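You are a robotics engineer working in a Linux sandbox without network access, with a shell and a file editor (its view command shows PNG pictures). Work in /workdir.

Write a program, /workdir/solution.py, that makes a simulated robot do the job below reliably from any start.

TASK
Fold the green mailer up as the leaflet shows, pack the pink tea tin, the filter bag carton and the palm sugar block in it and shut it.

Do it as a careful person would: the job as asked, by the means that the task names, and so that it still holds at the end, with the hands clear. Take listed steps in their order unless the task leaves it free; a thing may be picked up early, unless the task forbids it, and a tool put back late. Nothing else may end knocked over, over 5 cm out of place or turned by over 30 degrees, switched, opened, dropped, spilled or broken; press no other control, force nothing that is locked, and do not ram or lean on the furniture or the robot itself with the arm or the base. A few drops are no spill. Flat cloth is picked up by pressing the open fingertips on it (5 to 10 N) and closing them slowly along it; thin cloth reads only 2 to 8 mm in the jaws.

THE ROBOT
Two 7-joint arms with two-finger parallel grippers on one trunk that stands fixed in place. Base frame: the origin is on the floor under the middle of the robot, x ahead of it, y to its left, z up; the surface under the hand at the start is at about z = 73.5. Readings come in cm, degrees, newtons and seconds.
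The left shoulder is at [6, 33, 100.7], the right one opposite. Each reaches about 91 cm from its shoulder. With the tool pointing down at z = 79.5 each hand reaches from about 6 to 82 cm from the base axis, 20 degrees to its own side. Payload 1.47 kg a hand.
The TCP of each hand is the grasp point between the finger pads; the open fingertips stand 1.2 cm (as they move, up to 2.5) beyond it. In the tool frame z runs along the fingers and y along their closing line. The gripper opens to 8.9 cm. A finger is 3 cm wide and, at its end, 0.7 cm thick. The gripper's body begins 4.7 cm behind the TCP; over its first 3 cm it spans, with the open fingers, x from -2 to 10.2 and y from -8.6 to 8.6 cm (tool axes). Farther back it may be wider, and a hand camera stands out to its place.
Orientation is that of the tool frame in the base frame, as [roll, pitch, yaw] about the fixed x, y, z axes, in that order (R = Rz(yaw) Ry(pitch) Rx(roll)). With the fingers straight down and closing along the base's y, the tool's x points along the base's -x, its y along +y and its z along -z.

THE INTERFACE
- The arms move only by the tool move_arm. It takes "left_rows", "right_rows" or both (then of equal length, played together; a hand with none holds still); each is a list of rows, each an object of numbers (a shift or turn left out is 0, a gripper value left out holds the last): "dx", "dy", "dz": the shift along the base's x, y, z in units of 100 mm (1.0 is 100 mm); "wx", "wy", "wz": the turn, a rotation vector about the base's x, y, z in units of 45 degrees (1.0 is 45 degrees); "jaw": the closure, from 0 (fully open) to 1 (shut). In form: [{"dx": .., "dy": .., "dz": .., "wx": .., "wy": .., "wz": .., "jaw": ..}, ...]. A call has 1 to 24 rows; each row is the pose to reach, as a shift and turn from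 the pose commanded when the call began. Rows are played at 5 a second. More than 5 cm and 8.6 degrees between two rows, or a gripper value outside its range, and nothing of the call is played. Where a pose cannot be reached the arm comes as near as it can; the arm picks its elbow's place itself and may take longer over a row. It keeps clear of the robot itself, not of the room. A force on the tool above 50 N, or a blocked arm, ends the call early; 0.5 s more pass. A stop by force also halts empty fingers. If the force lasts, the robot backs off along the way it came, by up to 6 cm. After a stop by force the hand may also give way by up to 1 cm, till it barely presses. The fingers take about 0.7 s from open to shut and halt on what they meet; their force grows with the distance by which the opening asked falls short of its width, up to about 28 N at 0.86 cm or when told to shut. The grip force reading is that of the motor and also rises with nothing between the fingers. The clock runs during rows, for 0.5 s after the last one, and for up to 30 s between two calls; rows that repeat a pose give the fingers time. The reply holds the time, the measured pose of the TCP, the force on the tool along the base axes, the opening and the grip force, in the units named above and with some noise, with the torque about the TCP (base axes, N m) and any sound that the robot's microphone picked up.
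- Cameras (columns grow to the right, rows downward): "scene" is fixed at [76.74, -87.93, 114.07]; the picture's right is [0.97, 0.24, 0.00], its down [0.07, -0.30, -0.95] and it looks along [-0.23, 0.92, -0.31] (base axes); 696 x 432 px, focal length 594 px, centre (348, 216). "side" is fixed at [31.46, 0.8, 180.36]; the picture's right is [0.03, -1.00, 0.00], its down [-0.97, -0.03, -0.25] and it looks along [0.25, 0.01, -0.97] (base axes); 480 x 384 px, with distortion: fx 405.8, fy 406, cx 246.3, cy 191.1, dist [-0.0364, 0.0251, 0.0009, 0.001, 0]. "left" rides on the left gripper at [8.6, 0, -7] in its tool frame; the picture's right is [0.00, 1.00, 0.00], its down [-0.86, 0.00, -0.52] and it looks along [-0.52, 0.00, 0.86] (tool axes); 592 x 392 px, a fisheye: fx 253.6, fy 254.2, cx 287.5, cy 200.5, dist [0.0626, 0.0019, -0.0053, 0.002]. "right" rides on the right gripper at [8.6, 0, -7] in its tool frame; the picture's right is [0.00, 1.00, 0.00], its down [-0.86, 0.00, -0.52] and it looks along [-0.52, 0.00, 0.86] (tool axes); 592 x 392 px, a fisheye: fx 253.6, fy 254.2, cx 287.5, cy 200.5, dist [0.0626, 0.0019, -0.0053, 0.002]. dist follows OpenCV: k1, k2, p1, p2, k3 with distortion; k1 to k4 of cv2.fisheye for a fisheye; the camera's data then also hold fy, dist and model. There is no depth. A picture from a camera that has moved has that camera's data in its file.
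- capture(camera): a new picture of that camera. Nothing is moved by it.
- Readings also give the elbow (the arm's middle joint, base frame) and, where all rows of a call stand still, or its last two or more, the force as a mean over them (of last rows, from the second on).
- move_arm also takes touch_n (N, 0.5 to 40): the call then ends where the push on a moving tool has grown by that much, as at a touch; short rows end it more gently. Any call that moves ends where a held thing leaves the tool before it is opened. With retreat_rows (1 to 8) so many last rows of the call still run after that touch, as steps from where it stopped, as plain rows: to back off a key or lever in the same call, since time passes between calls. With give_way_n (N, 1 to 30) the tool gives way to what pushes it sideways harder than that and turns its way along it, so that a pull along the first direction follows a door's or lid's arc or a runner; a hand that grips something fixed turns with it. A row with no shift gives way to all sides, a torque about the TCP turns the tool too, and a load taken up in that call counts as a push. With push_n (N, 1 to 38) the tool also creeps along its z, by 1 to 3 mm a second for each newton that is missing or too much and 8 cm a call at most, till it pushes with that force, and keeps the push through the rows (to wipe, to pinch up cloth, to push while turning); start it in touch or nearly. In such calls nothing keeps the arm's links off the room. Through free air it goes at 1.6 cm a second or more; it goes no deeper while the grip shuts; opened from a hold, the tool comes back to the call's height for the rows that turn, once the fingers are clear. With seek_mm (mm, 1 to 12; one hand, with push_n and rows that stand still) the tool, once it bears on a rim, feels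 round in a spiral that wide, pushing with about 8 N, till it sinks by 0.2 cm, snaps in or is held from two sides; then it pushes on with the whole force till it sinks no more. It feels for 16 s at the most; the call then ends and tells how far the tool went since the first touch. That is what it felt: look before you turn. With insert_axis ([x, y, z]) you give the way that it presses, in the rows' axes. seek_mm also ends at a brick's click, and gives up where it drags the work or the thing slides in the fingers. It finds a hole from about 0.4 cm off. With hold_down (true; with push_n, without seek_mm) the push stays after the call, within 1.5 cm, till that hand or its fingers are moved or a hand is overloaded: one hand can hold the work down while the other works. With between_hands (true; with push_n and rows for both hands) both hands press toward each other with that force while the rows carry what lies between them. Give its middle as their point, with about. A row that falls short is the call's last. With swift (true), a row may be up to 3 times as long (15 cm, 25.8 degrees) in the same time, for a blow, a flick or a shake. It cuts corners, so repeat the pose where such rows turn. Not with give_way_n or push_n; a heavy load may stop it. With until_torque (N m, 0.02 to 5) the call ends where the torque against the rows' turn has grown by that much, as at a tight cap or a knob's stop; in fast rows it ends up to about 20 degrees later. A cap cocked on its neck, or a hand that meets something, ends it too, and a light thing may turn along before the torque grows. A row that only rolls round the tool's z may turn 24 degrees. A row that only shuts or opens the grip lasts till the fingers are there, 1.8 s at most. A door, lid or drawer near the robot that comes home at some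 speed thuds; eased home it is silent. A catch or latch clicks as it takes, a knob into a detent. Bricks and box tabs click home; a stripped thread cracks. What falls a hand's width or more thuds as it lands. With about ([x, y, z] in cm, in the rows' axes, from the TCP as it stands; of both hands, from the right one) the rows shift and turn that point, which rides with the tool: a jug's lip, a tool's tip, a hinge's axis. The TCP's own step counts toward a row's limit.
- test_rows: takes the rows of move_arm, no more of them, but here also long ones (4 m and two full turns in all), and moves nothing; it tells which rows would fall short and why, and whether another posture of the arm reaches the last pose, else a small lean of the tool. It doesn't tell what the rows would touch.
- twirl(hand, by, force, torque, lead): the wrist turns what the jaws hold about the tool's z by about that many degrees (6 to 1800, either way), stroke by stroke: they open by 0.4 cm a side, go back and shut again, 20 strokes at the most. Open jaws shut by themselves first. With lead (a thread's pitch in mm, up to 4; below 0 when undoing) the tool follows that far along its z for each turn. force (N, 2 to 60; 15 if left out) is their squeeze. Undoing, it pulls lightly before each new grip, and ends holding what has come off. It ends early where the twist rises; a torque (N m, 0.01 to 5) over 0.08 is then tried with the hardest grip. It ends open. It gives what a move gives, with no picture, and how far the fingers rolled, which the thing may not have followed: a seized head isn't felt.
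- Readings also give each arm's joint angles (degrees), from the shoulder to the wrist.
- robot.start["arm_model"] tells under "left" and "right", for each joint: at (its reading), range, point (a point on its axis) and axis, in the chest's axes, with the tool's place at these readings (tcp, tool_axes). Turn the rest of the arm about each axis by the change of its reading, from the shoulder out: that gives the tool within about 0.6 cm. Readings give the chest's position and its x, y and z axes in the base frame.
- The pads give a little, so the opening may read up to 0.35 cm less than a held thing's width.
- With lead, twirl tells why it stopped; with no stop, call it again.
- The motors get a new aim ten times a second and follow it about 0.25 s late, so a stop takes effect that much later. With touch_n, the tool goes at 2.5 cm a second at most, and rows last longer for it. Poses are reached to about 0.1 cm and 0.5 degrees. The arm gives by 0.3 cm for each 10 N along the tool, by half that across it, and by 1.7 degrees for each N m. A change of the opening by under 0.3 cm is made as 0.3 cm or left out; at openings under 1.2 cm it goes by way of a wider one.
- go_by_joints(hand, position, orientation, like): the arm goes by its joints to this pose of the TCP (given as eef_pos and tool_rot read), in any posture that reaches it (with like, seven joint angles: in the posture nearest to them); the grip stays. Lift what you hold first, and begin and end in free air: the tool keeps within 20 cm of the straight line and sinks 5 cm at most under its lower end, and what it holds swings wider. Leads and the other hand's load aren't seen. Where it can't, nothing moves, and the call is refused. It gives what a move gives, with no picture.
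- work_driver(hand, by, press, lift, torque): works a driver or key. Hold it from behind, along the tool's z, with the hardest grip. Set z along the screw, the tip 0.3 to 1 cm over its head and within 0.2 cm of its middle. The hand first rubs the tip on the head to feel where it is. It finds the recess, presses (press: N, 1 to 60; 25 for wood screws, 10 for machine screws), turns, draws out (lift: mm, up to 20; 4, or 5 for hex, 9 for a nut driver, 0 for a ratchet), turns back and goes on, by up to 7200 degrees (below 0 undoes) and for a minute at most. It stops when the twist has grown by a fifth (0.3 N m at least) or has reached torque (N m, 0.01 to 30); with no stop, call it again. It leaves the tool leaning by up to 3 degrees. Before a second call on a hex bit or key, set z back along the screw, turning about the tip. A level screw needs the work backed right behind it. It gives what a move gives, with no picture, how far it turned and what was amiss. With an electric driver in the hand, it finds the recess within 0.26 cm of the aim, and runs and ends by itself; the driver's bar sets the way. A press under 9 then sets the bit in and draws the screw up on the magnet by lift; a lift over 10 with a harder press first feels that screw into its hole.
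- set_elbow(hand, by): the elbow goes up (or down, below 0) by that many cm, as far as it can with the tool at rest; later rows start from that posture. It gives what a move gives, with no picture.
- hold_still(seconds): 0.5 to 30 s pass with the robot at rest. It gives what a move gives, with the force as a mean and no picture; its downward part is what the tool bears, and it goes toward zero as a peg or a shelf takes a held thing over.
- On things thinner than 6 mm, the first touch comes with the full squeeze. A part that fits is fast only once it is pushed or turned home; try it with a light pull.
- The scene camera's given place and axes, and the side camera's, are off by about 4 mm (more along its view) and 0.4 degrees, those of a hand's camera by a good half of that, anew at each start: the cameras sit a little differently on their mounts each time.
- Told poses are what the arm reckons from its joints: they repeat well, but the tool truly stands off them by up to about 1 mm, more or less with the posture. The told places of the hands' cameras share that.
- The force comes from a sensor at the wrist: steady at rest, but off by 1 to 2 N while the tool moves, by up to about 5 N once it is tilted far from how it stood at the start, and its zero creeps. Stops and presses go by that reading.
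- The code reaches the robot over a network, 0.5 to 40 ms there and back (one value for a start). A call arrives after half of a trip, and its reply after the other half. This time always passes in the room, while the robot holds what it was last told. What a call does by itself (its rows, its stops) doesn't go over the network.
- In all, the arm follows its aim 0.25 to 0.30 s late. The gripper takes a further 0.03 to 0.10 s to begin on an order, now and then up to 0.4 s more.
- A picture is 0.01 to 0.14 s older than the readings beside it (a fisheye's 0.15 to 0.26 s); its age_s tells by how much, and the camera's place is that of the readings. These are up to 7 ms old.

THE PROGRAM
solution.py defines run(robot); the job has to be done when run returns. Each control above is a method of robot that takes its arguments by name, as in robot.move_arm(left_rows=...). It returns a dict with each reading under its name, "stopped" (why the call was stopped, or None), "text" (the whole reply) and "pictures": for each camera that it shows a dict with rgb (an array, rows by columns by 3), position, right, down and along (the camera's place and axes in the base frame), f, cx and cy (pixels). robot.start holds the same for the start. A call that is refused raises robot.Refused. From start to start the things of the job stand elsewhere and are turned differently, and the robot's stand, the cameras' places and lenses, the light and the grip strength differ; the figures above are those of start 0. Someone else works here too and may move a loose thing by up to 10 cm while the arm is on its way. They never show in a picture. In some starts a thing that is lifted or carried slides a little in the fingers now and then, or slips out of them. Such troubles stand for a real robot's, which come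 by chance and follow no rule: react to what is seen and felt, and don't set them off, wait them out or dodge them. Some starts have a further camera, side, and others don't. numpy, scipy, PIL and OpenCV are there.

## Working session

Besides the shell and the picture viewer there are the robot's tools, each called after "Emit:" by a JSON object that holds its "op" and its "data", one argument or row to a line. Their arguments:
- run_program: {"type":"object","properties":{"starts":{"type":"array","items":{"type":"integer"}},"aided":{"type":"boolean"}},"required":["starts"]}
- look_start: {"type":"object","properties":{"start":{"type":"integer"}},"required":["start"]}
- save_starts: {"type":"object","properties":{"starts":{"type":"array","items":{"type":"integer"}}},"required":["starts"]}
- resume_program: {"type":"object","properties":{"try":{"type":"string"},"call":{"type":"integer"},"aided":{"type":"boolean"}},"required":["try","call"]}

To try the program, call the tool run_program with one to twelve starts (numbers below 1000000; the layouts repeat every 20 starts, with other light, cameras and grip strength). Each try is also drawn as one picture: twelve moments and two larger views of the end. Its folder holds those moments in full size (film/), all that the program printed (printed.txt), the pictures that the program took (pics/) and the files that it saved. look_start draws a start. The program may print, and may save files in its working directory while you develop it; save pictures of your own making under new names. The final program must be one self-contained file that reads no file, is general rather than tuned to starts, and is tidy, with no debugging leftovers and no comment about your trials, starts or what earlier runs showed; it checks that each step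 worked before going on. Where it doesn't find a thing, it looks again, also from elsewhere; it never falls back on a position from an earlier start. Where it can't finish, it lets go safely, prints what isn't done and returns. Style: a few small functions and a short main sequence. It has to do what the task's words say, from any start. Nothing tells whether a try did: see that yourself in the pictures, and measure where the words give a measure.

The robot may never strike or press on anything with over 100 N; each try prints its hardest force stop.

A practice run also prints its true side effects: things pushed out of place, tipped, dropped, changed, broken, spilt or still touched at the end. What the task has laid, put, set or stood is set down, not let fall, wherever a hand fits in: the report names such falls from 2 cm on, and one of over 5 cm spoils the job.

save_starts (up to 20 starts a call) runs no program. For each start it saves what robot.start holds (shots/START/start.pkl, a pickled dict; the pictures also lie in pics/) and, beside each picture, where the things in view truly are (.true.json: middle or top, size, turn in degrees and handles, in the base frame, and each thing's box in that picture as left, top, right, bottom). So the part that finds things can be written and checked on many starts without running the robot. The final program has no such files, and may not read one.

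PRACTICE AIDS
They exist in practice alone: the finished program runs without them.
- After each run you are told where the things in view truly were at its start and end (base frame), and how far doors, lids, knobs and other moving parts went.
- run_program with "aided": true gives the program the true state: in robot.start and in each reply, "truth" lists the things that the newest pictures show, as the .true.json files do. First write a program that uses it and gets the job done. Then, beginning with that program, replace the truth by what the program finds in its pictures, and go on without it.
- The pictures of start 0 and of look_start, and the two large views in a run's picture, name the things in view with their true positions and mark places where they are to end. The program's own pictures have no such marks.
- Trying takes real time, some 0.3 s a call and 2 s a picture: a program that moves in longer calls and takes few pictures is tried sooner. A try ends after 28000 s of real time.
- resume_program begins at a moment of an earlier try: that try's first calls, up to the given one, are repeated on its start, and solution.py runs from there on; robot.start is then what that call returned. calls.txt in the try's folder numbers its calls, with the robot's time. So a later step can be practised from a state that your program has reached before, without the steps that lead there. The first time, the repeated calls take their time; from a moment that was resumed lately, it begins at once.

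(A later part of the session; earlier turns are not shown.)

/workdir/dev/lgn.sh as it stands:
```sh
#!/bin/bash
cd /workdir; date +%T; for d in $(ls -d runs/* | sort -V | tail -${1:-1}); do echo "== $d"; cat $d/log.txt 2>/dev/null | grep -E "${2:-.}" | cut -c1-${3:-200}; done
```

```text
truly, parts that move: green mailer right front ear turns from 90 (shut) to 0 (open) degrees: -0 at the start, -27.9 to 148.8 on the way, 89.5 at the end; green mailer front wall turns from 90 (shut) to 0 (open) degrees: 0 at the start, 0 to 146.7 on the way, 90.2 at the end; green mailer right outer wall turns from 90 (shut) to 0 (open) degrees: -0 at the start, -0 to 90.4 on the way, 89.6 at the end; green mailer right inner wall turns from 90 (shut) to 0 (open) degrees: 0 at the start, 0 to 109.9 on the way, 94.1 at the end; green mailer right wall top turns from 90 (shut) to 0 (open) degrees: 0 at the start, 0 to 98.3 on the way, 85.2 at the end; green mailer left front ear turns from 90 (shut) to 0 (open) degrees: -0 at the start, -27.9 to 152.4 on the way, 89.5 at the end; green mailer left outer wall turns from 90 (shut) to 0 (open) degrees: -0 at the start, -0.8 to 90.4 on the way, 89.6 at the end; green mailer right back ear turns from 90 (shut) to 0 (open) degrees: 0 at the start, -36 to 160.2 on the way, 89.5 at the end

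start 72: the program ran to its end; ended at 812 s after 517 calls; force stops 0; side effects: none; picture: runs/073_start72/film.png
truly, at the start (base frame, cm): green mailer middle [49.6, 13.2, 73.6], turned 67.0 degrees; pink tea tin middle [60.2, -12.9, 75.4], turned -179.0 degrees; green mailer inside top [49.2, 13.4, 73.8], turned 67.0 degrees; filter bag carton middle [59.7, -21.8, 75.3], turned 172.0 degrees; palm sugar block middle [59.2, -30.8, 75.3], turned 180.0 degrees; green mailer back wall middle [41.2, 16.8, 73.6], turned to -0.0 degrees (shut 90.0, open 0.0); green mailer left back ear middle [36.8, 6.1, 73.6], turned to 0.0 degrees (shut 90.0, open 0.0); green mailer lid middle [33.1, 20.3, 73.6], turned to -0.0 degrees (shut 90.0, open 0.0); green mailer right back ear middle [46.0, 27.4, 73.6], turned to 0.0 degrees (shut 90.0, open 0.0); green mailer left outer wall middle [44.6, 1.7, 73.6], turned to -0.0 degrees (shut 90.0, open 0.0); green mailer right outer wall middle [54.5, 24.7, 73.6], turned to -0.0 degrees (shut 90.0, open 0.0); green mailer front wall middle [57.8, 9.6, 73.6], turned to 0.0 degrees (shut 90.0, open 0.0); green mailer left lid wing middle [28.8, 10.7, 73.6], turned to 0.0 degrees (shut 90.0, open 0.0); green mailer left inner wall middle [41.9, -4.6, 73.6], turned to 0.0 degrees (shut 90.0, open 0.0); green mailer right lid wing middle [37.2, 30.0, 73.6], turned to 0.0 degrees (shut 90.0, open 0.0); green mailer left wall top middle [43.2, -1.5, 73.6], turned to 0.0 degrees (shut 90.0, open 0.0)
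truly, at the end (base frame, cm): green mailer middle [48.0, 19.7, 73.6], turned -91.0 degrees; pink tea tin middle [46.4, 4.1, 76.0], turned -93.0 degrees; green mailer inside top [48.4, 19.7, 73.8], turned -91.0 degrees; filter bag carton middle [59.7, -21.8, 75.3], turned 172.0 degrees; palm sugar block middle [48.2, 24.9, 74.7], turned 0.0 degrees; green mailer tuck flap middle [54.4, 19.6, 94.2], turned to 0.7 degrees (shut 90.0, open 0.0); green mailer right lid wing middle [54.1, 9.0, 85.8], turned to -1.4 degrees (shut 90.0, open 0.0); green mailer left lid wing middle [54.3, 30.1, 85.8], turned to 0.9 degrees (shut 90.0, open 0.0); green mailer lid middle [54.2, 19.6, 85.7], turned to -1.1 degrees (shut 90.0, open 0.0); green mailer left wall top middle [48.1, 28.7, 79.9], turned to 93.6 degrees (shut 90.0, open 0.0); green mailer right wall top middle [47.9, 10.6, 79.9], turned to 91.9 degrees (shut 90.0, open 0.0); green mailer left outer wall middle [48.1, 29.0, 76.8], turned to 89.6 degrees (shut 90.0, open 0.0); green mailer left front ear middle [44.8, 28.7, 76.7], turned to 89.5 degrees (shut 90.0, open 0.0); green mailer left inner wall middle [48.1, 28.3, 76.8], turned to 85.7 degrees (shut 90.0, open 0.0); green mailer right back ear middle [51.2, 10.6, 76.7], turned to 89.5 degrees (shut 90.0, open 0.0); green mailer right inner wall middle [47.9, 11.0, 76.8], turned to 87.5 degrees (shut 90.0, open 0.0)
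truly, parts that move: green mailer back wall turns from 90 (shut) to 0 (open) degrees: -0 at the start, -0 to 152.7 on the way, 89.2 at the end; green mailer left back ear turns from 90 (shut) to 0 (open) degrees: 0 at the start, -45.1 to 153.7 on the way, 89.5 at the end; green mailer lid turns from 90 (shut) to 0 (open) degrees: -0 at the start, -1.9 to 11.3 on the way, -1.1 at the end; green mailer right back ear turns from 90 (shut) to 0 (open) degrees: 0 at the start, -45.1 to 159.3 on the way, 89.5 at the end; green mailer left outer wall turns from 90 (shut) to 0 (open) degrees: -0 at the start, -0 to 90.4 on the way, 89.6 at the end; green mailer right outer wall turns from 90 (shut) to 0 (open) degrees: -0 at the start, -0 to 90.4 on the way, 89.6 at the end; green mailer front wall turns from 90 (shut) to 0 (open) degrees: 0 at the start, 0 to 151.8 on the way, 89.9 at the end; green mailer left lid wing turns from 90 (shut) to 0 (open) degrees: 0 at the start, 0 to 0.9 on the way, 0.9 at the end

start 73: the program ran to its end; ended at 616 s after 362 calls; force stops 0; side effects: none; picture: runs/073_start73/film.png
truly, at the start (base frame, cm): green mailer middle [46.3, 15.0, 73.6], turned -79.0 degrees; pink tea tin middle [64.9, -21.4, 75.4], turned 125.0 degrees; green mailer inside top [46.7, 15.1, 73.8], turned -79.0 degrees; filter bag carton middle [57.1, -26.0, 75.3], turned 116.0 degrees; palm sugar block middle [49.4, -30.6, 75.3], turned 124.0 degrees; order board middle [57.1, -26.0, 73.9], turned 121.0 degrees; green mailer front wall middle [37.4, 13.4, 73.6], turned to 0.0 degrees (shut 90.0, open 0.0); green mailer right inner wall middle [49.8, -4.1, 73.6], turned to 0.0 degrees (shut 90.0, open 0.0); green mailer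 right front ear middle [39.6, 2.0, 73.6], turned to -0.0 degrees (shut 90.0, open 0.0); green mailer right outer wall middle [48.6, 2.7, 73.6], turned to -0.0 degrees (shut 90.0, open 0.0); green mailer right wall top middle [49.2, -0.7, 73.6], turned to 0.0 degrees (shut 90.0, open 0.0); green mailer left front ear middle [35.4, 24.8, 73.6], turned to -0.0 degrees (shut 90.0, open 0.0); green mailer back wall middle [55.2, 16.7, 73.6], turned to -0.0 degrees (shut 90.0, open 0.0); green mailer right back ear middle [57.2, 5.2, 73.6], turned to 0.0 degrees (shut 90.0, open 0.0); green mailer left outer wall middle [44.0, 27.3, 73.6], turned to -0.0 degrees (shut 90.0, open 0.0); green mailer left wall top middle [43.4, 30.7, 73.6], turned to 0.0 degrees (shut 90.0, open 0.0)
truly, at the end (base frame, cm): green mailer middle [48.8, 15.0, 73.6], turned -92.0 degrees; pink tea tin middle [51.7, 13.5, 74.8], turned -92.0 degrees; green mailer inside top [49.2, 15.0, 73.8], turned -92.0 degrees; filter bag carton middle [46.4, 13.8, 74.7], turned -91.0 degrees; palm sugar block middle [49.4, 20.7, 74.7], turned 178.0 degrees; green mailer right wall top middle [48.5, 6.0, 79.9], turned to 92.7 degrees (shut 90.0, open 0.0); green mailer left wall top middle [49.2, 24.0, 79.9], turned to 92.2 degrees (shut 90.0, open 0.0); green mailer right lid wing middle [48.5, 6.7, 77.4], turned to 89.0 degrees (shut 90.0, open 0.0); green mailer right outer wall middle [48.5, 5.6, 76.8], turned to 89.6 degrees (shut 90.0, open 0.0); green mailer right front ear middle [45.2, 6.1, 76.7], turned to 89.5 degrees (shut 90.0, open 0.0); green mailer right inner wall middle [48.5, 6.4, 76.8], turned to 86.7 degrees (shut 90.0, open 0.0); green mailer left lid wing middle [49.2, 23.2, 77.4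], turned to 89.2 degrees (shut 90.0, open 0.0); green mailer lid middle [48.9, 15.0, 79.8], turned to 90.7 degrees (shut 90.0, open 0.0); green mailer left outer wall middle [49.2, 24.3, 76.8], turned to 89.6 degrees (shut 90.0, open 0.0); green mailer left front ear middle [45.9, 24.1, 76.7], turned to 89.5 degrees (shut 90.0, open 0.0); green mailer left inner wall middle [49.2, 23.6, 76.8], turned to 87.2 degrees (shut 90.0, open 0.0)
truly, parts that move: green mailer front wall turns from 90 (shut) to 0 (open) degrees: 0 at the start, 0 to 150.5 on the way, 89.2 at the end; green mailer right inner wall turns from 90 (shut) to 0 (open) degrees: 0 at the start, 0 to 109.6 on the way, 86.7 at the end; green mailer right front ear turns from 90 (shut) to 0 (open) degrees: -0 at the start, -42.6 to 151.1 on the way, 89.5 at the end; green mailer right outer wall turns from 90 (shut) to 0 (open) degrees: -0 at the start, -0 to 90.4 on the way, 89.6 at the end; green mailer right wall top turns from 90 (shut) to 0 (open) degrees: 0 at the start, -0.1 to 98.2 on the way, 92.7 at the end; green mailer left front ear turns from 90 (shut) to 0 (open) degrees: -0 at the start, -42.6 to 148.3 on the way, 89.5 at the end; green mailer back wall turns from 90 (shut) to 0 (open) degrees: -0 at the start, -0 to 153.7 on the way, 91.2 at the end; green mailer right back ear turns from 90 (shut) to 0 (open) degrees: 0 at the start, -48.9 to 160.7 on the way, 89.5 at the end

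start 74: the program ran to its end; ended at 605 s after 352 calls; force stops 0; side effects: none; picture: runs/073_start74/film.png
truly, at the start (base frame, cm): green mailer middle [56.7, 8.7, 73.6], turned -4.0 degrees; pink tea tin middle [52.9, -27.0, 75.4], turned -98.0 degrees; green mailer inside top [56.8, 9.1, 73.8], turned -4.0 degrees; filter bag carton middle [61.7, -28.9, 75.3], turned -107.0 degrees; palm sugar block middle [70.5, -30.8, 75.3], turned -99.0 degrees; order board middle [61.7, -28.9, 73.9], turned -102.0 degrees; green mailer left wall top middle [40.8, 9.9, 73.6], turned to -0.0 degrees (shut 90.0, open 0.0); green mailer left inner wall middle [37.4, 10.2, 73.6], turned to -0.0 degrees (shut 90.0, open 0.0); green mailer left outer wall middle [44.3, 9.7, 73.6], turned to -0.0 degrees (shut 90.0, open 0.0); green mailer left front ear middle [44.5, 0.7, 73.6], turned to -0.0 degrees (shut 90.0, open 0.0); green mailer left back ear middle [45.8, 18.5, 73.6], turned to 0.0 degrees (shut 90.0, open 0.0); green mailer front wall middle [56.0, -0.3, 73.6], turned to 0.0 degrees (shut 90.0, open 0.0); green mailer right front ear middle [67.6, -1.0, 73.6], turned to -0.0 degrees (shut 90.0, open 0.0); green mailer back wall middle [57.4, 17.8, 73.6], turned to -0.0 degrees (shut 90.0, open 0.0); green mailer left lid wing middle [47.6, 27.5, 73.6], turned to 0.0 degrees (shut 90.0, open 0.0); green mailer lid middle [58.1, 26.6, 73.6], turned to -0.0 degrees (shut 90.0, open 0.0)
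truly, at the end (base frame, cm): green mailer middle [47.6, 15.2, 73.6], turned -92.0 degrees; pink tea tin middle [50.6, 13.9, 74.8], turned 89.0 degrees; green mailer inside top [48.0, 15.2, 73.8], turned -92.0 degrees; filter bag carton middle [45.4, 13.8, 74.7], turned 89.0 degrees; palm sugar block middle [48.3, 20.6, 74.7], turned -1.0 degrees; green mailer right wall top middle [47.3, 6.2, 79.9], turned to 91.8 degrees (shut 90.0, open 0.0); green mailer left wall top middle [48.0, 24.2, 79.9], turned to 92.7 degrees (shut 90.0, open 0.0); green mailer right lid wing middle [47.3, 7.0, 77.4], turned to 90.7 degrees (shut 90.0, open 0.0); green mailer right front ear middle [44.0, 6.3, 76.7], turned to 89.5 degrees (shut 90.0, open 0.0); green mailer right outer wall middle [47.3, 5.8, 76.8], turned to 89.6 degrees (shut 90.0, open 0.0); green mailer right inner wall middle [47.3, 6.6, 76.8], turned to 87.5 degrees (shut 90.0, open 0.0); green mailer left lid wing middle [48.0, 23.4, 77.4], turned to 90.0 degrees (shut 90.0, open 0.0); green mailer left front ear middle [44.7, 24.3, 76.7], turned to 89.5 degrees (shut 90.0, open 0.0); green mailer left outer wall middle [48.0, 24.5, 76.8], turned to 89.6 degrees (shut 90.0, open 0.0); green mailer lid middle [47.6, 15.2, 79.8], turned to 90.7 degrees (shut 90.0, open 0.0); green mailer left inner wall middle [48.0, 23.8, 76.8], turned to 86.7 degrees (shut 90.0, open 0.0)
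truly, parts that move: green mailer left wall top turns from 90 (shut) to 0 (open) degrees: -0 at the start, -0.6 to 97.4 on the way, 92.7 at the end; green mailer left inner wall turns from 90 (shut) to 0 (open) degrees: -0 at the start, -0 to 109.7 on the way, 86.7 at the end; green mailer left outer wall turns from 90 (shut) to 0 (open) degrees: -0 at the start, -0 to 90.4 on the way, 89.6 at the end; green mailer left front ear turns from 90 (shut) to 0 (open) degrees: -0 at the start, -47 to 152.1 on the way, 89.5 at the end; green mailer left back ear turns from 90 (shut) to 0 (open) degrees: 0 at the start, -44.4 to 154.2 on the way, 89.5 at the end; green mailer front wall turns from 90 (shut) to 0 (open) degrees: 0 at the start, 0 to 151.7 on the way, 89.2 at the end; green mailer right front ear turns from 90 (shut) to 0 (open) degrees: -0 at the start, -47 to 149.7 on the way, 89.5 at the end; green mailer back wall turns from 90 (shut) to 0 (open) degrees: -0 at the start, -0 to 152.5 on the way, 91.2 at the end

start 75: the program ran to its end; ended at 666 s after 387 calls; force stops 0; side effects: none; picture: runs/073_start75/film.png
truly, at the start (base frame, cm): green mailer middle [40.8, 27.4, 73.6], turned -155.0 degrees; pink tea tin middle [64.4, -21.6, 75.4], turned 57.0 degrees; green mailer inside top [40.9, 27.0, 73.8], turned -155.0 degrees; filter bag carton middle [57.3, -16.1, 75.3], turned 48.0 degrees; palm sugar block middle [50.2, -10.7, 75.3], turned 56.0 degrees; green mailer back wall middle [44.6, 19.1, 73.6], turned to -0.0 degrees (shut 90.0, open 0.0); green mailer right outer wall middle [29.4, 22.1, 73.6], turned to -0.0 degrees (shut 90.0, open 0.0); green mailer front wall middle [37.0, 35.6, 73.6], turned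 to 0.0 degrees (shut 90.0, open 0.0); green mailer right back ear middle [34.0, 14.4, 73.6], turned to 0.0 degrees (shut 90.0, open 0.0); green mailer right front ear middle [26.5, 30.6, 73.6], turned to -0.0 degrees (shut 90.0, open 0.0); green mailer right wall top middle [26.3, 20.7, 73.6], turned to -0.0 degrees (shut 90.0, open 0.0); green mailer left outer wall middle [52.1, 32.6, 73.6], turned to -0.0 degrees (shut 90.0, open 0.0); green mailer right inner wall middle [23.1, 19.2, 73.6], turned to -0.0 degrees (shut 90.0, open 0.0); green mailer left back ear middle [55.1, 24.1, 73.6], turned to 0.0 degrees (shut 90.0, open 0.0); green mailer left front ear middle [47.6, 40.3, 73.6], turned to -0.0 degrees (shut 90.0, open 0.0); green mailer lid middle [48.3, 11.1, 73.6], turned to -0.0 degrees (shut 90.0, open 0.0)
truly, at the end (base frame, cm): green mailer middle [48.0, 19.3, 73.6], turned -91.0 degrees; pink tea tin middle [50.8, 18.0, 74.8], turned 89.0 degrees; green mailer inside top [48.4, 19.3, 73.8], turned -91.0 degrees; filter bag carton middle [45.7, 18.0, 74.7], turned 89.0 degrees; palm sugar block middle [48.6, 25.1, 74.7], turned 179.0 degrees; green mailer right wall top middle [47.8, 10.3, 80.0], turned to 88.9 degrees (shut 90.0, open 0.0); green mailer left wall top middle [48.2, 28.3, 79.9], turned to 92.9 degrees (shut 90.0, open 0.0); green mailer right lid wing middle [47.8, 11.1, 77.4], turned to 89.1 degrees (shut 90.0, open 0.0); green mailer right front ear middle [44.5, 10.4, 76.7], turned to 89.5 degrees (shut 90.0, open 0.0); green mailer right outer wall middle [47.8, 9.9, 76.8], turned to 89.6 degrees (shut 90.0, open 0.0); green mailer right inner wall middle [47.8, 10.7, 76.9], turned to 90.5 degrees (shut 90.0, open 0.0);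 green mailer left lid wing middle [48.2, 27.5, 77.4], turned to 89.8 degrees (shut 90.0, open 0.0); green mailer left front ear middle [44.9, 28.4, 76.7], turned to 89.5 degrees (shut 90.0, open 0.0); green mailer left outer wall middle [48.2, 28.6, 76.8], turned to 89.6 degrees (shut 90.0, open 0.0); green mailer left inner wall middle [48.2, 27.9, 76.8], turned to 86.5 degrees (shut 90.0, open 0.0); green mailer lid middle [48.0, 19.3, 79.8], turned to 90.7 degrees (shut 90.0, open 0.0)
truly, parts that move: green mailer back wall turns from 90 (shut) to 0 (open) degrees: -0 at the start, -0 to 153.8 on the way, 91.2 at the end; green mailer right outer wall turns from 90 (shut) to 0 (open) degrees: -0 at the start, -0 to 90.4 on the way, 89.6 at the end; green mailer front wall turns from 90 (shut) to 0 (open) degrees: 0 at the start, 0 to 149 on the way, 89.2 at the end; green mailer right back ear turns from 90 (shut) to 0 (open) degrees: 0 at the start, -49.2 to 161.1 on the way, 89.5 at the end; green mailer right front ear turns from 90 (shut) to 0 (open) degrees: -0 at the start, -36.3 to 149.2 on the way, 89.5 at the end; green mailer right wall top turns from 90 (shut) to 0 (open) degrees: -0 at the start, -0 to 98 on the way, 88.9 at the end; green mailer left outer wall turns from 90 (shut) to 0 (open) degrees: -0 at the start, -0.7 to 90.4 on the way, 89.6 at the end; green mailer right inner wall turns from 90 (shut) to 0 (open) degrees: -0 at the start, -0 to 109.3 on the way, 90.5 at the end

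start 76: the program ran to its end; ended at 879 s after 542 calls; force stops 0; side effects: none; picture: runs/073_start76/film.png
truly, at the start (base frame, cm): green mailer middle [50.2, 12.3, 73.6], turned 1.0 degrees; pink tea tin middle [57.5, -29.0, 75.4], turned 13.0 degrees; green mailer inside top [50.2, 12.7, 73.8], turned 1.0 degrees; filter bag carton middle [56.1, -20.1, 75.3], turned 4.0 degrees; palm sugar block middle [54.7, -11.2, 75.3], turned 12.0 degrees; green mailer left outer wall middle [37.7, 12.0, 73.6], turned to -0.0 degrees (shut 90.0, open 0.0); green mailer left back ear middle [38.4, 21.0, 73.6], turned to 0.0 degrees (shut 90.0, open 0.0); green mailer back wall middle [50.0, 21.4, 73.6], turned to -0.0 degrees (shut 90.0, open 0.0); green mailer left wall top middle [34.2, 11.9, 73.6], turned to -0.0 degrees (shut 90.0, open 0.0); order board middle [56.1, -20.1, 73.9], turned 9.0 degrees; green mailer left front ear middle [38.8, 3.1, 73.6], turned to -0.0 degrees (shut 90.0, open 0.0); green mailer front wall middle [50.4, 3.3, 73.6], turned to 0.0 degrees (shut 90.0, open 0.0); green mailer left inner wall middle [30.8, 11.9, 73.6], turned to -0.0 degrees (shut 90.0, open 0.0); green mailer left lid wing middle [39.3, 30.1, 73.6], turned to 0.0 degrees (shut 90.0, open 0.0); green mailer lid middle [49.8, 30.3, 73.6], turned to -0.0 degrees (shut 90.0, open 0.0); green mailer right outer wall middle [62.7, 12.6, 73.6], turned to -0.0 degrees (shut 90.0, open 0.0)
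truly, at the end (base frame, cm): green mailer middle [48.1, 19.5, 73.6], turned -90.0 degrees; pink tea tin middle [51.0, 18.4, 74.8], turned 92.0 degrees; green mailer inside top [48.5, 19.5, 73.8], turned -90.0 degrees; filter bag carton middle [45.9, 18.0, 74.7], turned 92.0 degrees; palm sugar block middle [48.3, 25.8, 74.7], turned -179.0 degrees; green mailer right wall top middle [48.2, 10.5, 79.9], turned to 93.1 degrees (shut 90.0, open 0.0); green mailer left wall top middle [48.0, 28.5, 79.9], turned to 92.5 degrees (shut 90.0, open 0.0); green mailer right lid wing middle [47.8, 11.2, 78.7], turned to 88.8 degrees (shut 90.0, open 0.0); green mailer left lid wing middle [47.7, 27.7, 78.7], turned to 88.8 degrees (shut 90.0, open 0.0); green mailer lid middle [48.2, 19.5, 81.0], turned to 78.2 degrees (shut 90.0, open 0.0); green mailer right front ear middle [44.9, 10.5, 76.7], turned to 89.5 degrees (shut 90.0, open 0.0); green mailer right outer wall middle [48.2, 10.1, 76.8], turned to 89.6 degrees (shut 90.0, open 0.0); green mailer right inner wall middle [48.2, 10.9, 76.8], turned to 86.2 degrees (shut 90.0, open 0.0); green mailer left outer wall middle [48.0, 28.8, 76.8], turned to 89.6 degrees (shut 90.0, open 0.0); green mailer left front ear middle [44.8, 28.5, 76.7], turned to 89.5 degrees (shut 90.0, open 0.0); green mailer right back ear middle [51.4, 10.5, 76.6], turned to 89.5 degrees (shut 90.0, open 0.0)
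truly, parts that move: green mailer left outer wall turns from 90 (shut) to 0 (open) degrees: -0 at the start, -0.2 to 90.4 on the way, 89.6 at the end; green mailer left back ear turns from 90 (shut) to 0 (open) degrees: 0 at the start, -36 to 153.3 on the way, 89.5 at the end; green mailer back wall turns from 90 (shut) to 0 (open) degrees: -0 at the start, -0 to 150.4 on the way, 91.1 at the end; green mailer left wall top turns from 90 (shut) to 0 (open) degrees: -0 at the start, -0.5 to 94.8 on the way, 92.5 at the end; green mailer left front ear turns from 90 (shut) to 0 (open) degrees: -0 at the start, -50.8 to 149 on the way, 89.5 at the end; green mailer front wall turns from 90 (shut) to 0 (open) degrees: 0 at the start, 0 to 152.7 on the way, 89.5 at the end; green mailer left inner wall turns from 90 (shut) to 0 (open) degrees: -0 at the start, -0 to 109.4 on the way, 86.8 at the end; green mailer left lid wing turns from 90 (shut) to 0 (open) degrees: 0 at the start, 0 to 147.9 on the way, 88.8 at the end

start 77: the program ran to its end; ended at 690 s after 394 calls; force stops 0; side effects: none; picture: runs/073_start77/film.png
truly, at the start (base frame, cm): green mailer middle [57.2, 8.1, 73.6], turned -132.0 degrees; pink tea tin middle [52.8, -23.8, 75.4], turned -101.0 degrees; green mailer inside top [57.5, 7.8, 73.8], turned -132.0 degrees; filter bag carton middle [61.5, -26.1, 75.3], turned -110.0 degrees; palm sugar block middle [70.2, -28.5, 75.3], turned -102.0 degrees; green mailer left outer wall middle [65.6, 17.4, 73.6], turned to -0.0 degrees (shut 90.0, open 0.0); green mailer left wall top middle [67.9, 19.9, 73.6], turned to 0.0 degrees (shut 90.0, open 0.0); green mailer left front ear middle [58.4, 22.7, 73.6], turned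 to -0.0 degrees (shut 90.0, open 0.0); green mailer left inner wall middle [70.2, 22.5, 73.6], turned to 0.0 degrees (shut 90.0, open 0.0); green mailer left back ear middle [71.6, 10.7, 73.6], turned to 0.0 degrees (shut 90.0, open 0.0); green mailer front wall middle [50.5, 14.1, 73.6], turned to 0.0 degrees (shut 90.0, open 0.0); green mailer back wall middle [63.9, 2.0, 73.6], turned to -0.0 degrees (shut 90.0, open 0.0); green mailer left lid wing middle [77.6, 3.8, 73.6], turned to 0.0 degrees (shut 90.0, open 0.0); green mailer right front ear middle [42.8, 5.5, 73.6], turned to -0.0 degrees (shut 90.0, open 0.0); green mailer lid middle [70.5, -4.0, 73.6], turned to -0.0 degrees (shut 90.0, open 0.0); green mailer right outer wall middle [48.8, -1.2, 73.6], turned to -0.0 degrees (shut 90.0, open 0.0)
truly, at the end (base frame, cm): green mailer middle [48.5, 15.5, 73.6], turned -92.0 degrees; pink tea tin middle [51.2, 14.0, 74.8], turned 88.0 degrees; green mailer inside top [48.9, 15.5, 73.8], turned -92.0 degrees; filter bag carton middle [46.2, 14.2, 74.7], turned 89.0 degrees; palm sugar block middle [49.2, 20.7, 74.7], turned -2.0 degrees; green mailer right wall top middle [48.2, 6.5, 79.9], turned to 93.2 degrees (shut 90.0, open 0.0); green mailer left wall top middle [48.8, 24.5, 79.9], turned to 92.4 degrees (shut 90.0, open 0.0); green mailer right lid wing middle [48.2, 7.3, 77.4], turned to 89.9 degrees (shut 90.0, open 0.0); green mailer right front ear middle [44.9, 6.6, 76.7], turned to 89.5 degrees (shut 90.0, open 0.0); green mailer right outer wall middle [48.2, 6.2, 76.8], turned to 89.6 degrees (shut 90.0, open 0.0); green mailer right inner wall middle [48.2, 6.9, 76.8], turned to 86.1 degrees (shut 90.0, open 0.0); green mailer left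 lid wing middle [48.8, 23.7, 77.4], turned to 90.4 degrees (shut 90.0, open 0.0); green mailer left front ear middle [45.5, 24.6, 76.7], turned to 89.5 degrees (shut 90.0, open 0.0); green mailer left outer wall middle [48.8, 24.9, 76.8], turned to 89.6 degrees (shut 90.0, open 0.0); green mailer lid middle [48.5, 15.5, 79.7], turned to 91.0 degrees (shut 90.0, open 0.0); green mailer left inner wall middle [48.8, 24.1, 76.8], turned to 87.0 degrees (shut 90.0, open 0.0)
truly, parts that move: green mailer left outer wall turns from 90 (shut) to 0 (open) degrees: -0 at the start, -0 to 90.4 on the way, 89.6 at the end; green mailer left wall top turns from 90 (shut) to 0 (open) degrees: 0 at the start, -0.5 to 96.4 on the way, 92.4 at the end; green mailer left front ear turns from 90 (shut) to 0 (open) degrees: -0 at the start, -52.3 to 149.4 on the way, 89.5 at the end; green mailer left inner wall turns from 90 (shut) to 0 (open) degrees: 0 at the start, 0 to 109.4 on the way, 87 at the end; green mailer left back ear turns from 90 (shut) to 0 (open) degrees: 0 at the start, -45.9 to 154.1 on the way, 89.5 at the end; green mailer front wall turns from 90 (shut) to 0 (open) degrees: 0 at the start, -0.1 to 153.2 on the way, 89.2 at the end; green mailer back wall turns from 90 (shut) to 0 (open) degrees: -0 at the start, -0 to 152.9 on the way, 91.2 at the end; green mailer left lid wing turns from 90 (shut) to 0 (open) degrees: 0 at the start, 0 to 155.8 on the way, 90.4 at the end

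start 78: the program ran to its end; ended at 658 s after 374 calls; force stops 0; side effects: none; picture: runs/073_start78/film.png
truly, at the start (base frame, cm): green mailer middle [56.0, 22.9, 73.6], turned -58.0 degrees; pink tea tin middle [58.8, -12.5, 75.4], turned 141.0 degrees; green mailer inside top [56.4, 23.1, 73.8], turned -58.0 degrees; filter bag carton middle [52.7, -19.2, 75.3], turned 132.0 degrees; palm sugar block middle [46.7, -25.8, 75.3], turned 140.0 degrees; order board middle [52.7, -19.2, 73.9], turned 137.0 degrees; green mailer left front ear middle [42.3, 28.1, 73.6], turned to -0.0 degrees (shut 90.0, open 0.0); green mailer front wall middle [48.4, 18.1, 73.6], turned to 0.0 degrees (shut 90.0, open 0.0); green mailer left outer wall middle [49.4, 33.5, 73.6], turned to -0.0 degrees (shut 90.0, open 0.0); green mailer left wall top middle [47.6, 36.5, 73.6], turned to 0.0 degrees (shut 90.0, open 0.0); green mailer left inner wall middle [45.8, 39.4, 73.6], turned to 0.0 degrees (shut 90.0, open 0.0); green mailer right front ear middle [54.6, 8.3, 73.6], turned to -0.0 degrees (shut 90.0, open 0.0); green mailer left back ear middle [57.5, 37.5, 73.6], turned to 0.0 degrees (shut 90.0, open 0.0); green mailer right outer wall middle [62.6, 12.3, 73.6], turned to -0.0 degrees (shut 90.0, open 0.0); green mailer back wall middle [63.7, 27.7, 73.6], turned to -0.0 degrees (shut 90.0, open 0.0); green mailer right wall top middle [64.4, 9.3, 73.6], turned to 0.0 degrees (shut 90.0, open 0.0)
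truly, at the end (base frame, cm): green mailer middle [48.2, 19.2, 73.6], turned -89.0 degrees; pink tea tin middle [51.0, 17.7, 74.8], turned -90.0 degrees; green mailer inside top [48.6, 19.2, 73.8], turned -89.0 degrees; filter bag carton middle [46.1, 17.8, 74.7], turned -90.0 degrees; palm sugar block middle [48.7, 24.5, 74.7], turned -180.0 degrees; green mailer right wall top middle [48.3, 10.2, 80.0], turned to 89.6 degrees (shut 90.0, open 0.0); green mailer left wall top middle [48.1, 28.2, 80.0], turned to 89.0 degrees (shut 90.0, open 0.0); green mailer right lid wing middle [48.3, 11.0, 77.4], turned to 90.6 degrees (shut 90.0, open 0.0); green mailer right outer wall middle [48.3, 9.9, 76.8], turned to 89.6 degrees (shut 90.0, open 0.0); green mailer right front ear middle [45.0, 10.2, 76.7], turned to 89.5 degrees (shut 90.0, open 0.0); green mailer right inner wall middle [48.3, 10.6, 76.9], turned to 89.8 degrees (shut 90.0, open 0.0); green mailer left lid wing middle [48.2, 27.4, 77.4], turned to 90.2 degrees (shut 90.0, open 0.0); green mailer lid middle [48.2, 19.2, 79.8], turned to 90.8 degrees (shut 90.0, open 0.0); green mailer left front ear middle [44.8, 28.2, 76.7], turned to 89.5 degrees (shut 90.0, open 0.0); green mailer left outer wall middle [48.1, 28.6, 76.8], turned to 89.6 degrees (shut 90.0, open 0.0); green mailer left inner wall middle [48.1, 27.9, 76.9], turned to 90.3 degrees (shut 90.0, open 0.0)
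truly, parts that move: green mailer left front ear turns from 90 (shut) to 0 (open) degrees: -0 at the start, -46.2 to 149.2 on the way, 89.5 at the end; green mailer front wall turns from 90 (shut) to 0 (open) degrees: 0 at the start, 0 to 151.5 on the way, 89.3 at the end; green mailer left outer wall turns from 90 (shut) to 0 (open) degrees: -0 at the start, -0.5 to 90.4 on the way, 89.6 at the end; green mailer left wall top turns from 90 (shut) to 0 (open) degrees: 0 at the start, -0.6 to 91.7 on the way, 89 at the end; green mailer left inner wall turns from 90 (shut) to 0 (open) degrees: 0 at the start, 0 to 109.4 on the way, 90.3 at the end; green mailer right front ear turns from 90 (shut) to 0 (open) degrees: -0 at the start, -46.2 to 149.7 on the way, 89.5 at the end; green mailer left back ear turns from 90 (shut) to 0 (open) degrees: 0 at the start, -39.4 to 155.1 on the way, 89.5 at the end; green mailer right outer wall turns from 90 (shut) to 0 (open) degrees: -0 at the start, -0 to 90.4 on the way, 89.6 at the end

start 79: the program ran to its end; ended at 667 s after 389 calls; force stops 0; side effects: none; picture: runs/073_start79/film.png
truly, at the start (base frame, cm): green mailer middle [41.4, 22.1, 73.6], turned -40.0 degrees; pink tea tin middle [62.0, -19.5, 75.4], turned -13.0 degrees; green mailer inside top [41.7, 22.4, 73.8], turned -40.0 degrees; filter bag carton middle [64.7, -10.9, 75.3], turned -22.0 degrees; palm sugar block middle [67.3, -2.3, 75.3], turned -14.0 degrees; green mailer back wall middle [47.2, 29.1, 73.6], turned to -0.0 degrees (shut 90.0, open 0.0); green mailer right back ear middle [56.1, 21.5, 73.6], turned to 0.0 degrees (shut 90.0, open 0.0); green mailer right outer wall middle [51.0, 14.1, 73.6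], turned to -0.0 degrees (shut 90.0, open 0.0); green mailer lid middle [52.9, 35.9, 73.6], turned to -0.0 degrees (shut 90.0, open 0.0); green mailer right wall top middle [53.7, 11.8, 73.6], turned to 0.0 degrees (shut 90.0, open 0.0); green mailer right lid wing middle [61.1, 29.2, 73.6], turned to 0.0 degrees (shut 90.0, open 0.0); green mailer left back ear middle [38.2, 36.4, 73.6], turned to 0.0 degrees (shut 90.0, open 0.0); green mailer front wall middle [35.6, 15.2, 73.6], turned to 0.0 degrees (shut 90.0, open 0.0); green mailer left outer wall middle [31.8, 30.1, 73.6], turned to -0.0 degrees (shut 90.0, open 0.0); green mailer right front ear middle [44.6, 7.8, 73.6], turned to -0.0 degrees (shut 90.0, open 0.0); green mailer right inner wall middle [56.3, 9.6, 73.6], turned to 0.0 degrees (shut 90.0, open 0.0)
truly, at the end (base frame, cm): green mailer middle [48.2, 19.3, 73.6], turned -93.0 degrees; pink tea tin middle [50.9, 17.9, 74.8], turned 88.0 degrees; green mailer inside top [48.6, 19.3, 73.8], turned -93.0 degrees; filter bag carton middle [45.8, 18.0, 74.7], turned 87.0 degrees; palm sugar block middle [48.8, 25.1, 74.7], turned 176.0 degrees; green mailer right wall top middle [47.7, 10.3, 80.0], turned to 86.0 degrees (shut 90.0, open 0.0); green mailer left wall top middle [48.6, 28.3, 79.9], turned to 93.0 degrees (shut 90.0, open 0.0); green mailer right lid wing middle [47.8, 11.1, 77.4], turned to 89.2 degrees (shut 90.0, open 0.0); green mailer right front ear middle [44.4, 10.5, 76.7], turned to 89.5 degrees (shut 90.0, open 0.0); green mailer right outer wall middle [47.7, 10.0, 76.8], turned to 89.6 degrees (shut 90.0, open 0.0); green mailer right inner wall middle [47.7, 10.7, 76.9], turned to 93.3 degrees (shut 90.0, open 0.0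); green mailer left lid wing middle [48.6, 27.6, 77.4], turned to 89.3 degrees (shut 90.0, open 0.0); green mailer left front ear middle [45.3, 28.5, 76.7], turned to 89.5 degrees (shut 90.0, open 0.0); green mailer left outer wall middle [48.6, 28.7, 76.8], turned to 89.6 degrees (shut 90.0, open 0.0); green mailer left inner wall middle [48.6, 28.0, 76.8], turned to 86.3 degrees (shut 90.0, open 0.0); green mailer lid middle [48.2, 19.3, 79.7], turned to 91.1 degrees (shut 90.0, open 0.0)
truly, parts that move: green mailer back wall turns from 90 (shut) to 0 (open) degrees: -0 at the start, -0 to 153.6 on the way, 91.2 at the end; green mailer right back ear turns from 90 (shut) to 0 (open) degrees: 0 at the start, -48.6 to 159.4 on the way, 89.5 at the end; green mailer right outer wall turns from 90 (shut) to 0 (open) degrees: -0 at the start, -0 to 90.4 on the way, 89.6 at the end; green mailer lid turns from 90 (shut) to 0 (open) degrees: -0 at the start, -27.2 to 91.1 on the way, 91.1 at the end; green mailer right wall top turns from 90 (shut) to 0 (open) degrees: 0 at the start, 0 to 98.3 on the way, 86 at the end; green mailer right lid wing turns from 90 (shut) to 0 (open) degrees: 0 at the start, -1.6 to 153 on the way, 89.2 at the end; green mailer left back ear turns from 90 (shut) to 0 (open) degrees: 0 at the start, -48.6 to 154.1 on the way, 89.5 at the end; green mailer front wall turns from 90 (shut) to 0 (open) degrees: 0 at the start, 0 to 149.6 on the way, 89.2 at the end

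start 80: the program ran to its end; ended at 456 s after 317 calls; force stops 0; side effects: none; picture: runs/073_start80/film.png
truly, at the start (base frame, cm): green mailer middle [50.1, 0.3, 73.6], turned 23.0 degrees; pink tea tin middle [73.7, -24.1, 75.4], turned 98.0 degrees; green mailer inside top [50.0, 0.7, 73.8], turned 23.0 degrees; filter bag carton middle [64.8, -24.8, 75.3], turned 89.0 degrees; palm sugar block middle [55.8, -25.4, 75.3], turned 97.0 degrees; green mailer back wall middle [46.6, 8.7, 73.6], turned to -0.0 degrees (shut 90.0, open 0.0); green mailer left back ear middle [35.9, 4.0, 73.6], turned to 0.0 degrees (shut 90.0, open 0.0); green mailer lid middle [43.1, 16.9, 73.6], turned to -0.0 degrees (shut 90.0, open 0.0); green mailer left outer wall middle [38.6, -4.5, 73.6], turned to -0.0 degrees (shut 90.0, open 0.0); green mailer right back ear middle [57.3, 13.1, 73.6], turned to 0.0 degrees (shut 90.0, open 0.0); green mailer left lid wing middle [33.4, 12.8, 73.6], turned to 0.0 degrees (shut 90.0, open 0.0); green mailer left wall top middle [35.4, -5.9, 73.6], turned to -0.0 degrees (shut 90.0, open 0.0); green mailer front wall middle [53.6, -8.0, 73.6], turned to 0.0 degrees (shut 90.0, open 0.0); green mailer right outer wall middle [61.6, 5.2, 73.6], turned to -0.0 degrees (shut 90.0, open 0.0); green mailer right lid wing middle [52.8, 21.0, 73.6], turned to 0.0 degrees (shut 90.0, open 0.0); green mailer left front ear middle [42.9, -12.4, 73.6], turned to -0.0 degrees (shut 90.0, open 0.0)
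truly, at the end (base frame, cm): green mailer middle [46.2, 14.5, 73.6], turned -92.0 degrees; pink tea tin middle [73.7, -24.1, 75.4], turned 98.0 degrees; green mailer inside top [46.6, 14.5, 73.8], turned -92.0 degrees; filter bag carton middle [64.8, -24.8, 75.3], turned 89.0 degrees; palm sugar block middle [55.8, -25.4, 75.3], turned 97.0 degrees; green mailer tuck flap middle [55.1, 14.1, 94.0], turned to 0.7 degrees (shut 90.0, open 0.0); green mailer left lid wing middle [54.3, 24.7, 85.6], turned to 1.0 degrees (shut 90.0, open 0.0); green mailer lid middle [53.9, 14.2, 85.6], turned to 0.3 degrees (shut 90.0, open 0.0); green mailer right lid wing middle [53.4, 3.7, 85.6], turned to 0.0 degrees (shut 90.0, open 0.0); green mailer left inner wall middle [46.6, 24.6, 80.0], turned to 61.8 degrees (shut 90.0, open 0.0); green mailer left wall top middle [46.8, 27.7, 78.9], turned to 52.0 degrees (shut 90.0, open 0.0); green mailer front wall middle [40.3, 14.8, 76.8], turned to 89.0 degrees (shut 90.0, open 0.0); green mailer right front ear middle [38.7, 3.4, 76.6], turned to -23.3 degrees (shut 90.0, open 0.0); green mailer left front ear middle [43.3, 23.8, 76.7], turned to 86.9 degrees (shut 90.0, open 0.0); green mailer left outer wall middle [46.7, 25.8, 76.1], turned to 51.1 degrees (shut 90.0, open 0.0); green mailer left back ear middle [50.4, 23.5, 77.0], turned to 87.4 degrees (shut 90.0, open 0.0)
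truly, parts that move: green mailer back wall turns from 90 (shut) to 0 (open) degrees: -0 at the start, -0 to 150.8 on the way, 81.5 at the end; green mailer left back ear turns from 90 (shut) to 0 (open) degrees: 0 at the start, -37.9 to 151.5 on the way, 87.4 at the end; green mailer lid turns from 90 (shut) to 0 (open) degrees: -0 at the start, -0 to 11.1 on the way, 0.3 at the end; green mailer left outer wall turns from 90 (shut) to 0 (open) degrees: -0 at the start, -0.6 to 91 on the way, 51.1 at the end; green mailer right back ear turns from 90 (shut) to 0 (open) degrees: 0 at the start, -37.9 to 0 on the way, -15.4 at the end; green mailer left lid wing turns from 90 (shut) to 0 (open) degrees: 0 at the start, 0 to 1 on the way, 1 at the end; green mailer left wall top turns from 90 (shut) to 0 (open) degrees: -0 at the start, -0.4 to 97.2 on the way, 52 at the end; green mailer front wall turns from 90 (shut) to 0 (open) degrees: 0 at the start, 0 to 152 on the way, 89 at the end
```

```bash
cd /workdir && dev/lgn.sh 12 "TROUBLE|CRASH|False|  ! |   f |Not done|END|The mailer" 190 | grep -v "heard: click"
```

```text
20:05:07
== runs/073_start69
   TROUBLE 165 the tabs of the left wall did not click home < roll_side:865 close_side:885
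   TROUBLE 184 the mailer is not seen < steady:806 take_sides:873
   TROUBLE 215 the mailer is not seen < steady:806 take_sides:873
   TROUBLE 234 the mailer is not seen < steady:806 take_sides:873
   TROUBLE 265 the mailer is not seen < steady:806 take_sides:873
   TROUBLE 284 the mailer is not seen < steady:806 take_sides:873
   TROUBLE 300 the mailer is not seen < confirm:545 grip_front:792
   TROUBLE 319 the mailer is not seen < steady:806 take_sides:873
   END front=87.6 lid=0.2 tuck=0.8 LFE=87.4 LBE=86.5 LW=1.2 LO=50.8 LT=49.8 LI=63.4 RFE=-17.3 RW=0.0
step close_side left False #326
Not done: close the left side, close the right side, pack the palm sugar block, pack the pink tea tin, pack the filter bag carton, crease the tuck, fold the right wing, fold the left wing, s
== runs/073_start70
   TROUBLE 99 stopped in row 4 (left hand): the force on the tool passed its limit at 50 N (the readings are  < lean_on_edge:697 raise_front:719
   END lid=90.4 LFE=89.5 LBE=89.5 LW=90.3 LO=89.6 LT=93.0 LI=86.4 RFE=89.5 RW=91.4 RO=89.6 RT=86.6 RI=92.7
The mailer is folded, packed and shut.
== runs/073_start71
   ! 254 move_arm stopped in row 6 (right hand): the held thing left the tool; the commanded pose is now the measured one
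   TROUBLE 258 the palm sugar block has slipped from the fingers < put:998 pack:1046
   TROUBLE 279 the palm sugar block has been moved < pick:949 fetch:1029 pack:1046
   TROUBLE 300 the palm sugar block has been moved < pick:949 fetch:1029 pack:1046
   TROUBLE 321 the palm sugar block has been moved < pick:949 fetch:1029 pack:1046
   TROUBLE 342 the palm sugar block has been moved < pick:949 fetch:1029 pack:1046
   TROUBLE 363 the palm sugar block has been moved < pick:949 fetch:1029 pack:1046
   TROUBLE 384 the palm sugar block has been moved < pick:949 fetch:1029 pack:1046
   TROUBLE 405 the palm sugar block has been moved < pick:949 fetch:1029 pack:1046
   END front=90.2 lid=-0.6 tuck=0.7 LFE=89.5 LBE=89.5 LW=1.3 LO=89.6 LT=93.4 LI=86.0 RW=-1.4 RT=85.2
step pack palm sugar block False #412
Not done: pack the palm sugar block, pack the pink tea tin, pack the filter bag carton, crease the tuck, fold the right wing, fold the left wing, shut the lid
== runs/073_start72
   ! 266 move_arm heard: thud
   ! 266 move_arm stopped in row 4 (right hand): the held thing left the tool; the commanded pose is now the measured one
   TROUBLE 269 the pink tea tin has slipped from the fingers < put:998 pack:1046
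   TROUBLE 304 the pink tea tin is not seen in the mailer < look_in_box:912 pack:1043
   TROUBLE 338 the pink tea tin is not seen in the mailer < look_in_box:912 pack:1043
   TROUBLE 372 the pink tea tin is not seen in the mailer < look_in_box:912 pack:1043
   TROUBLE 407 the pink tea tin is not seen in the mailer < look_in_box:912 pack:1043
   TROUBLE 442 the pink tea tin is not seen in the mailer < look_in_box:912 pack:1043
   TROUBLE 476 the pink tea tin is not seen in the mailer < look_in_box:912 pack:1043
   TROUBLE 510 the pink tea tin is not seen in the mailer < look_in_box:912 pack:1043
   END lid=-1.1 tuck=0.7 LFE=89.5 LW=0.9 LO=89.6 LT=93.6 LI=85.7 RBE=89.5 RW=-1.4 RT=91.9 RI=87.5
step pack pink tea tin False #517
Not done: pack the pink tea tin, pack the filter bag carton, crease the tuck, fold the right wing, fold the left wing, shut the lid
== runs/073_start73
   END lid=90.7 LFE=89.5 LW=89.2 LO=89.6 LT=92.2 LI=87.2 RFE=89.5 RW=89.0 RO=89.6 RT=92.7 RI=86.7
The mailer is folded, packed and shut.
== runs/073_start74
   END lid=90.7 LFE=89.5 LW=90.0 LO=89.6 LT=92.7 LI=86.7 RFE=89.5 RW=90.7 RO=89.6 RT=91.8 RI=87.5
The mailer is folded, packed and shut.
== runs/073_start75
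   END lid=90.7 LFE=89.5 LW=89.8 LO=89.6 LT=92.9 LI=86.5 RFE=89.5 RW=89.1 RO=89.6 RT=88.9 RI=90.5
The mailer is folded, packed and shut.
== runs/073_start76
   ! 197 move_arm stopped in row 3 (right hand): the held thing left the tool; the commanded pose is now the measured one
   TROUBLE 202 the palm sugar block has slipped from the fingers < put:998 pack:1046
   ! 228 move_arm stopped in row 18 (right hand): the held thing left the tool; the commanded pose is now the measured one
   TROUBLE 231 the palm sugar block has slipped from the fingers < put:998 pack:1046
   TROUBLE 416 the lid is not shut < shut:1123
   TROUBLE 447 the lid is not shut < shut:1123
   TROUBLE 478 the lid is not shut < shut:1123
   TROUBLE 509 the lid is not shut < shut:1123
   END lid=78.2 LFE=89.5 LW=88.8 LO=89.6 LT=92.5 RFE=89.5 RBE=89.5 RW=88.8 RO=89.6 RT=93.1 RI=86.2
The mailer is folded, packed and shut.
== runs/073_start77
   END lid=91.0 LFE=89.5 LW=90.4 LO=89.6 LT=92.4 LI=87.0 RFE=89.5 RW=89.9 RO=89.6 RT=93.2 RI=86.1
The mailer is folded, packed and shut.
== runs/073_start78
   END lid=90.8 LFE=89.5 LW=90.2 LO=89.6 LT=89.0 LI=90.3 RFE=89.5 RW=90.6 RO=89.6 RT=89.6 RI=89.8
The mailer is folded, packed and shut.
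== runs/073_start79
   END lid=91.1 LFE=89.5 LW=89.3 LO=89.6 LT=93.0 LI=86.3 RFE=89.5 RW=89.2 RO=89.6 RT=86.0 RI=93.3
The mailer is folded, packed and shut.
== runs/073_start80
   TROUBLE 165 the tabs of the left wall did not click home < roll_side:865 close_side:885
   TROUBLE 184 the mailer is not seen < steady:806 take_sides:873
   TROUBLE 203 the mailer is not seen < steady:806 take_sides:873
   TROUBLE 234 the mailer is not seen < close_side:884
   TROUBLE 253 the mailer is not seen < steady:806 take_sides:873
   TROUBLE 272 the mailer is not seen < steady:806 take_sides:873
   TROUBLE 291 the mailer is not seen < steady:806 take_sides:873
   TROUBLE 310 the mailer is not seen < steady:806 take_sides:873
   END front=89.0 lid=0.3 tuck=0.7 LFE=86.9 LBE=87.4 LW=1.0 LO=51.1 LT=52.0 LI=61.8 RFE=-23.3 RW=0.0
step close_side left False #317
Not done: close the left side, close the right side, pack the palm sugar block, pack the pink tea tin, pack the filter bag carton, crease the tuck, fold the right wing, fold the left wing, s
```

```bash
cd /workdir && for s in 69 80; do echo == $s; sed -n 1,200p runs/073_start$s/log.txt | grep -n "" | sed -n '/raise_back True/,/#18[0-9]/p' | cut -c1-220; done; sed -n 140,170p runs/073_start69/calls.txt | cut -c1-200
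```

```text
== 69
== 80
140 221.6 s move_arm
141 221.6 s capture
142 221.6 s capture
143 224.4 s move_arm
144 227.2 s move_arm
145 231.7 s hold_still
146 233.6 s move_arm
147 235.5 s move_arm
148 237.4 s move_arm
149 241.9 s hold_still
150 243.7 s move_arm
151 249.0 s move_arm
152 252.3 s move_arm
153 252.3 s capture
154 252.3 s capture
155 255.4 s move_arm
156 256.6 s move_arm
157 257.7 s move_arm
158 261.6 s move_arm
159 264.4 s move_arm
160 267.2 s move_arm
161 275.7 s move_arm
162 278.3 s move_arm
163 281.3 s move_arm
164 282.9 s move_arm
165 284.0 s move_arm
166 284.0 s capture
167 284.0 s capture
168 284.0 s capture
169 285.5 s move_arm
170 288.2 s move_arm
```

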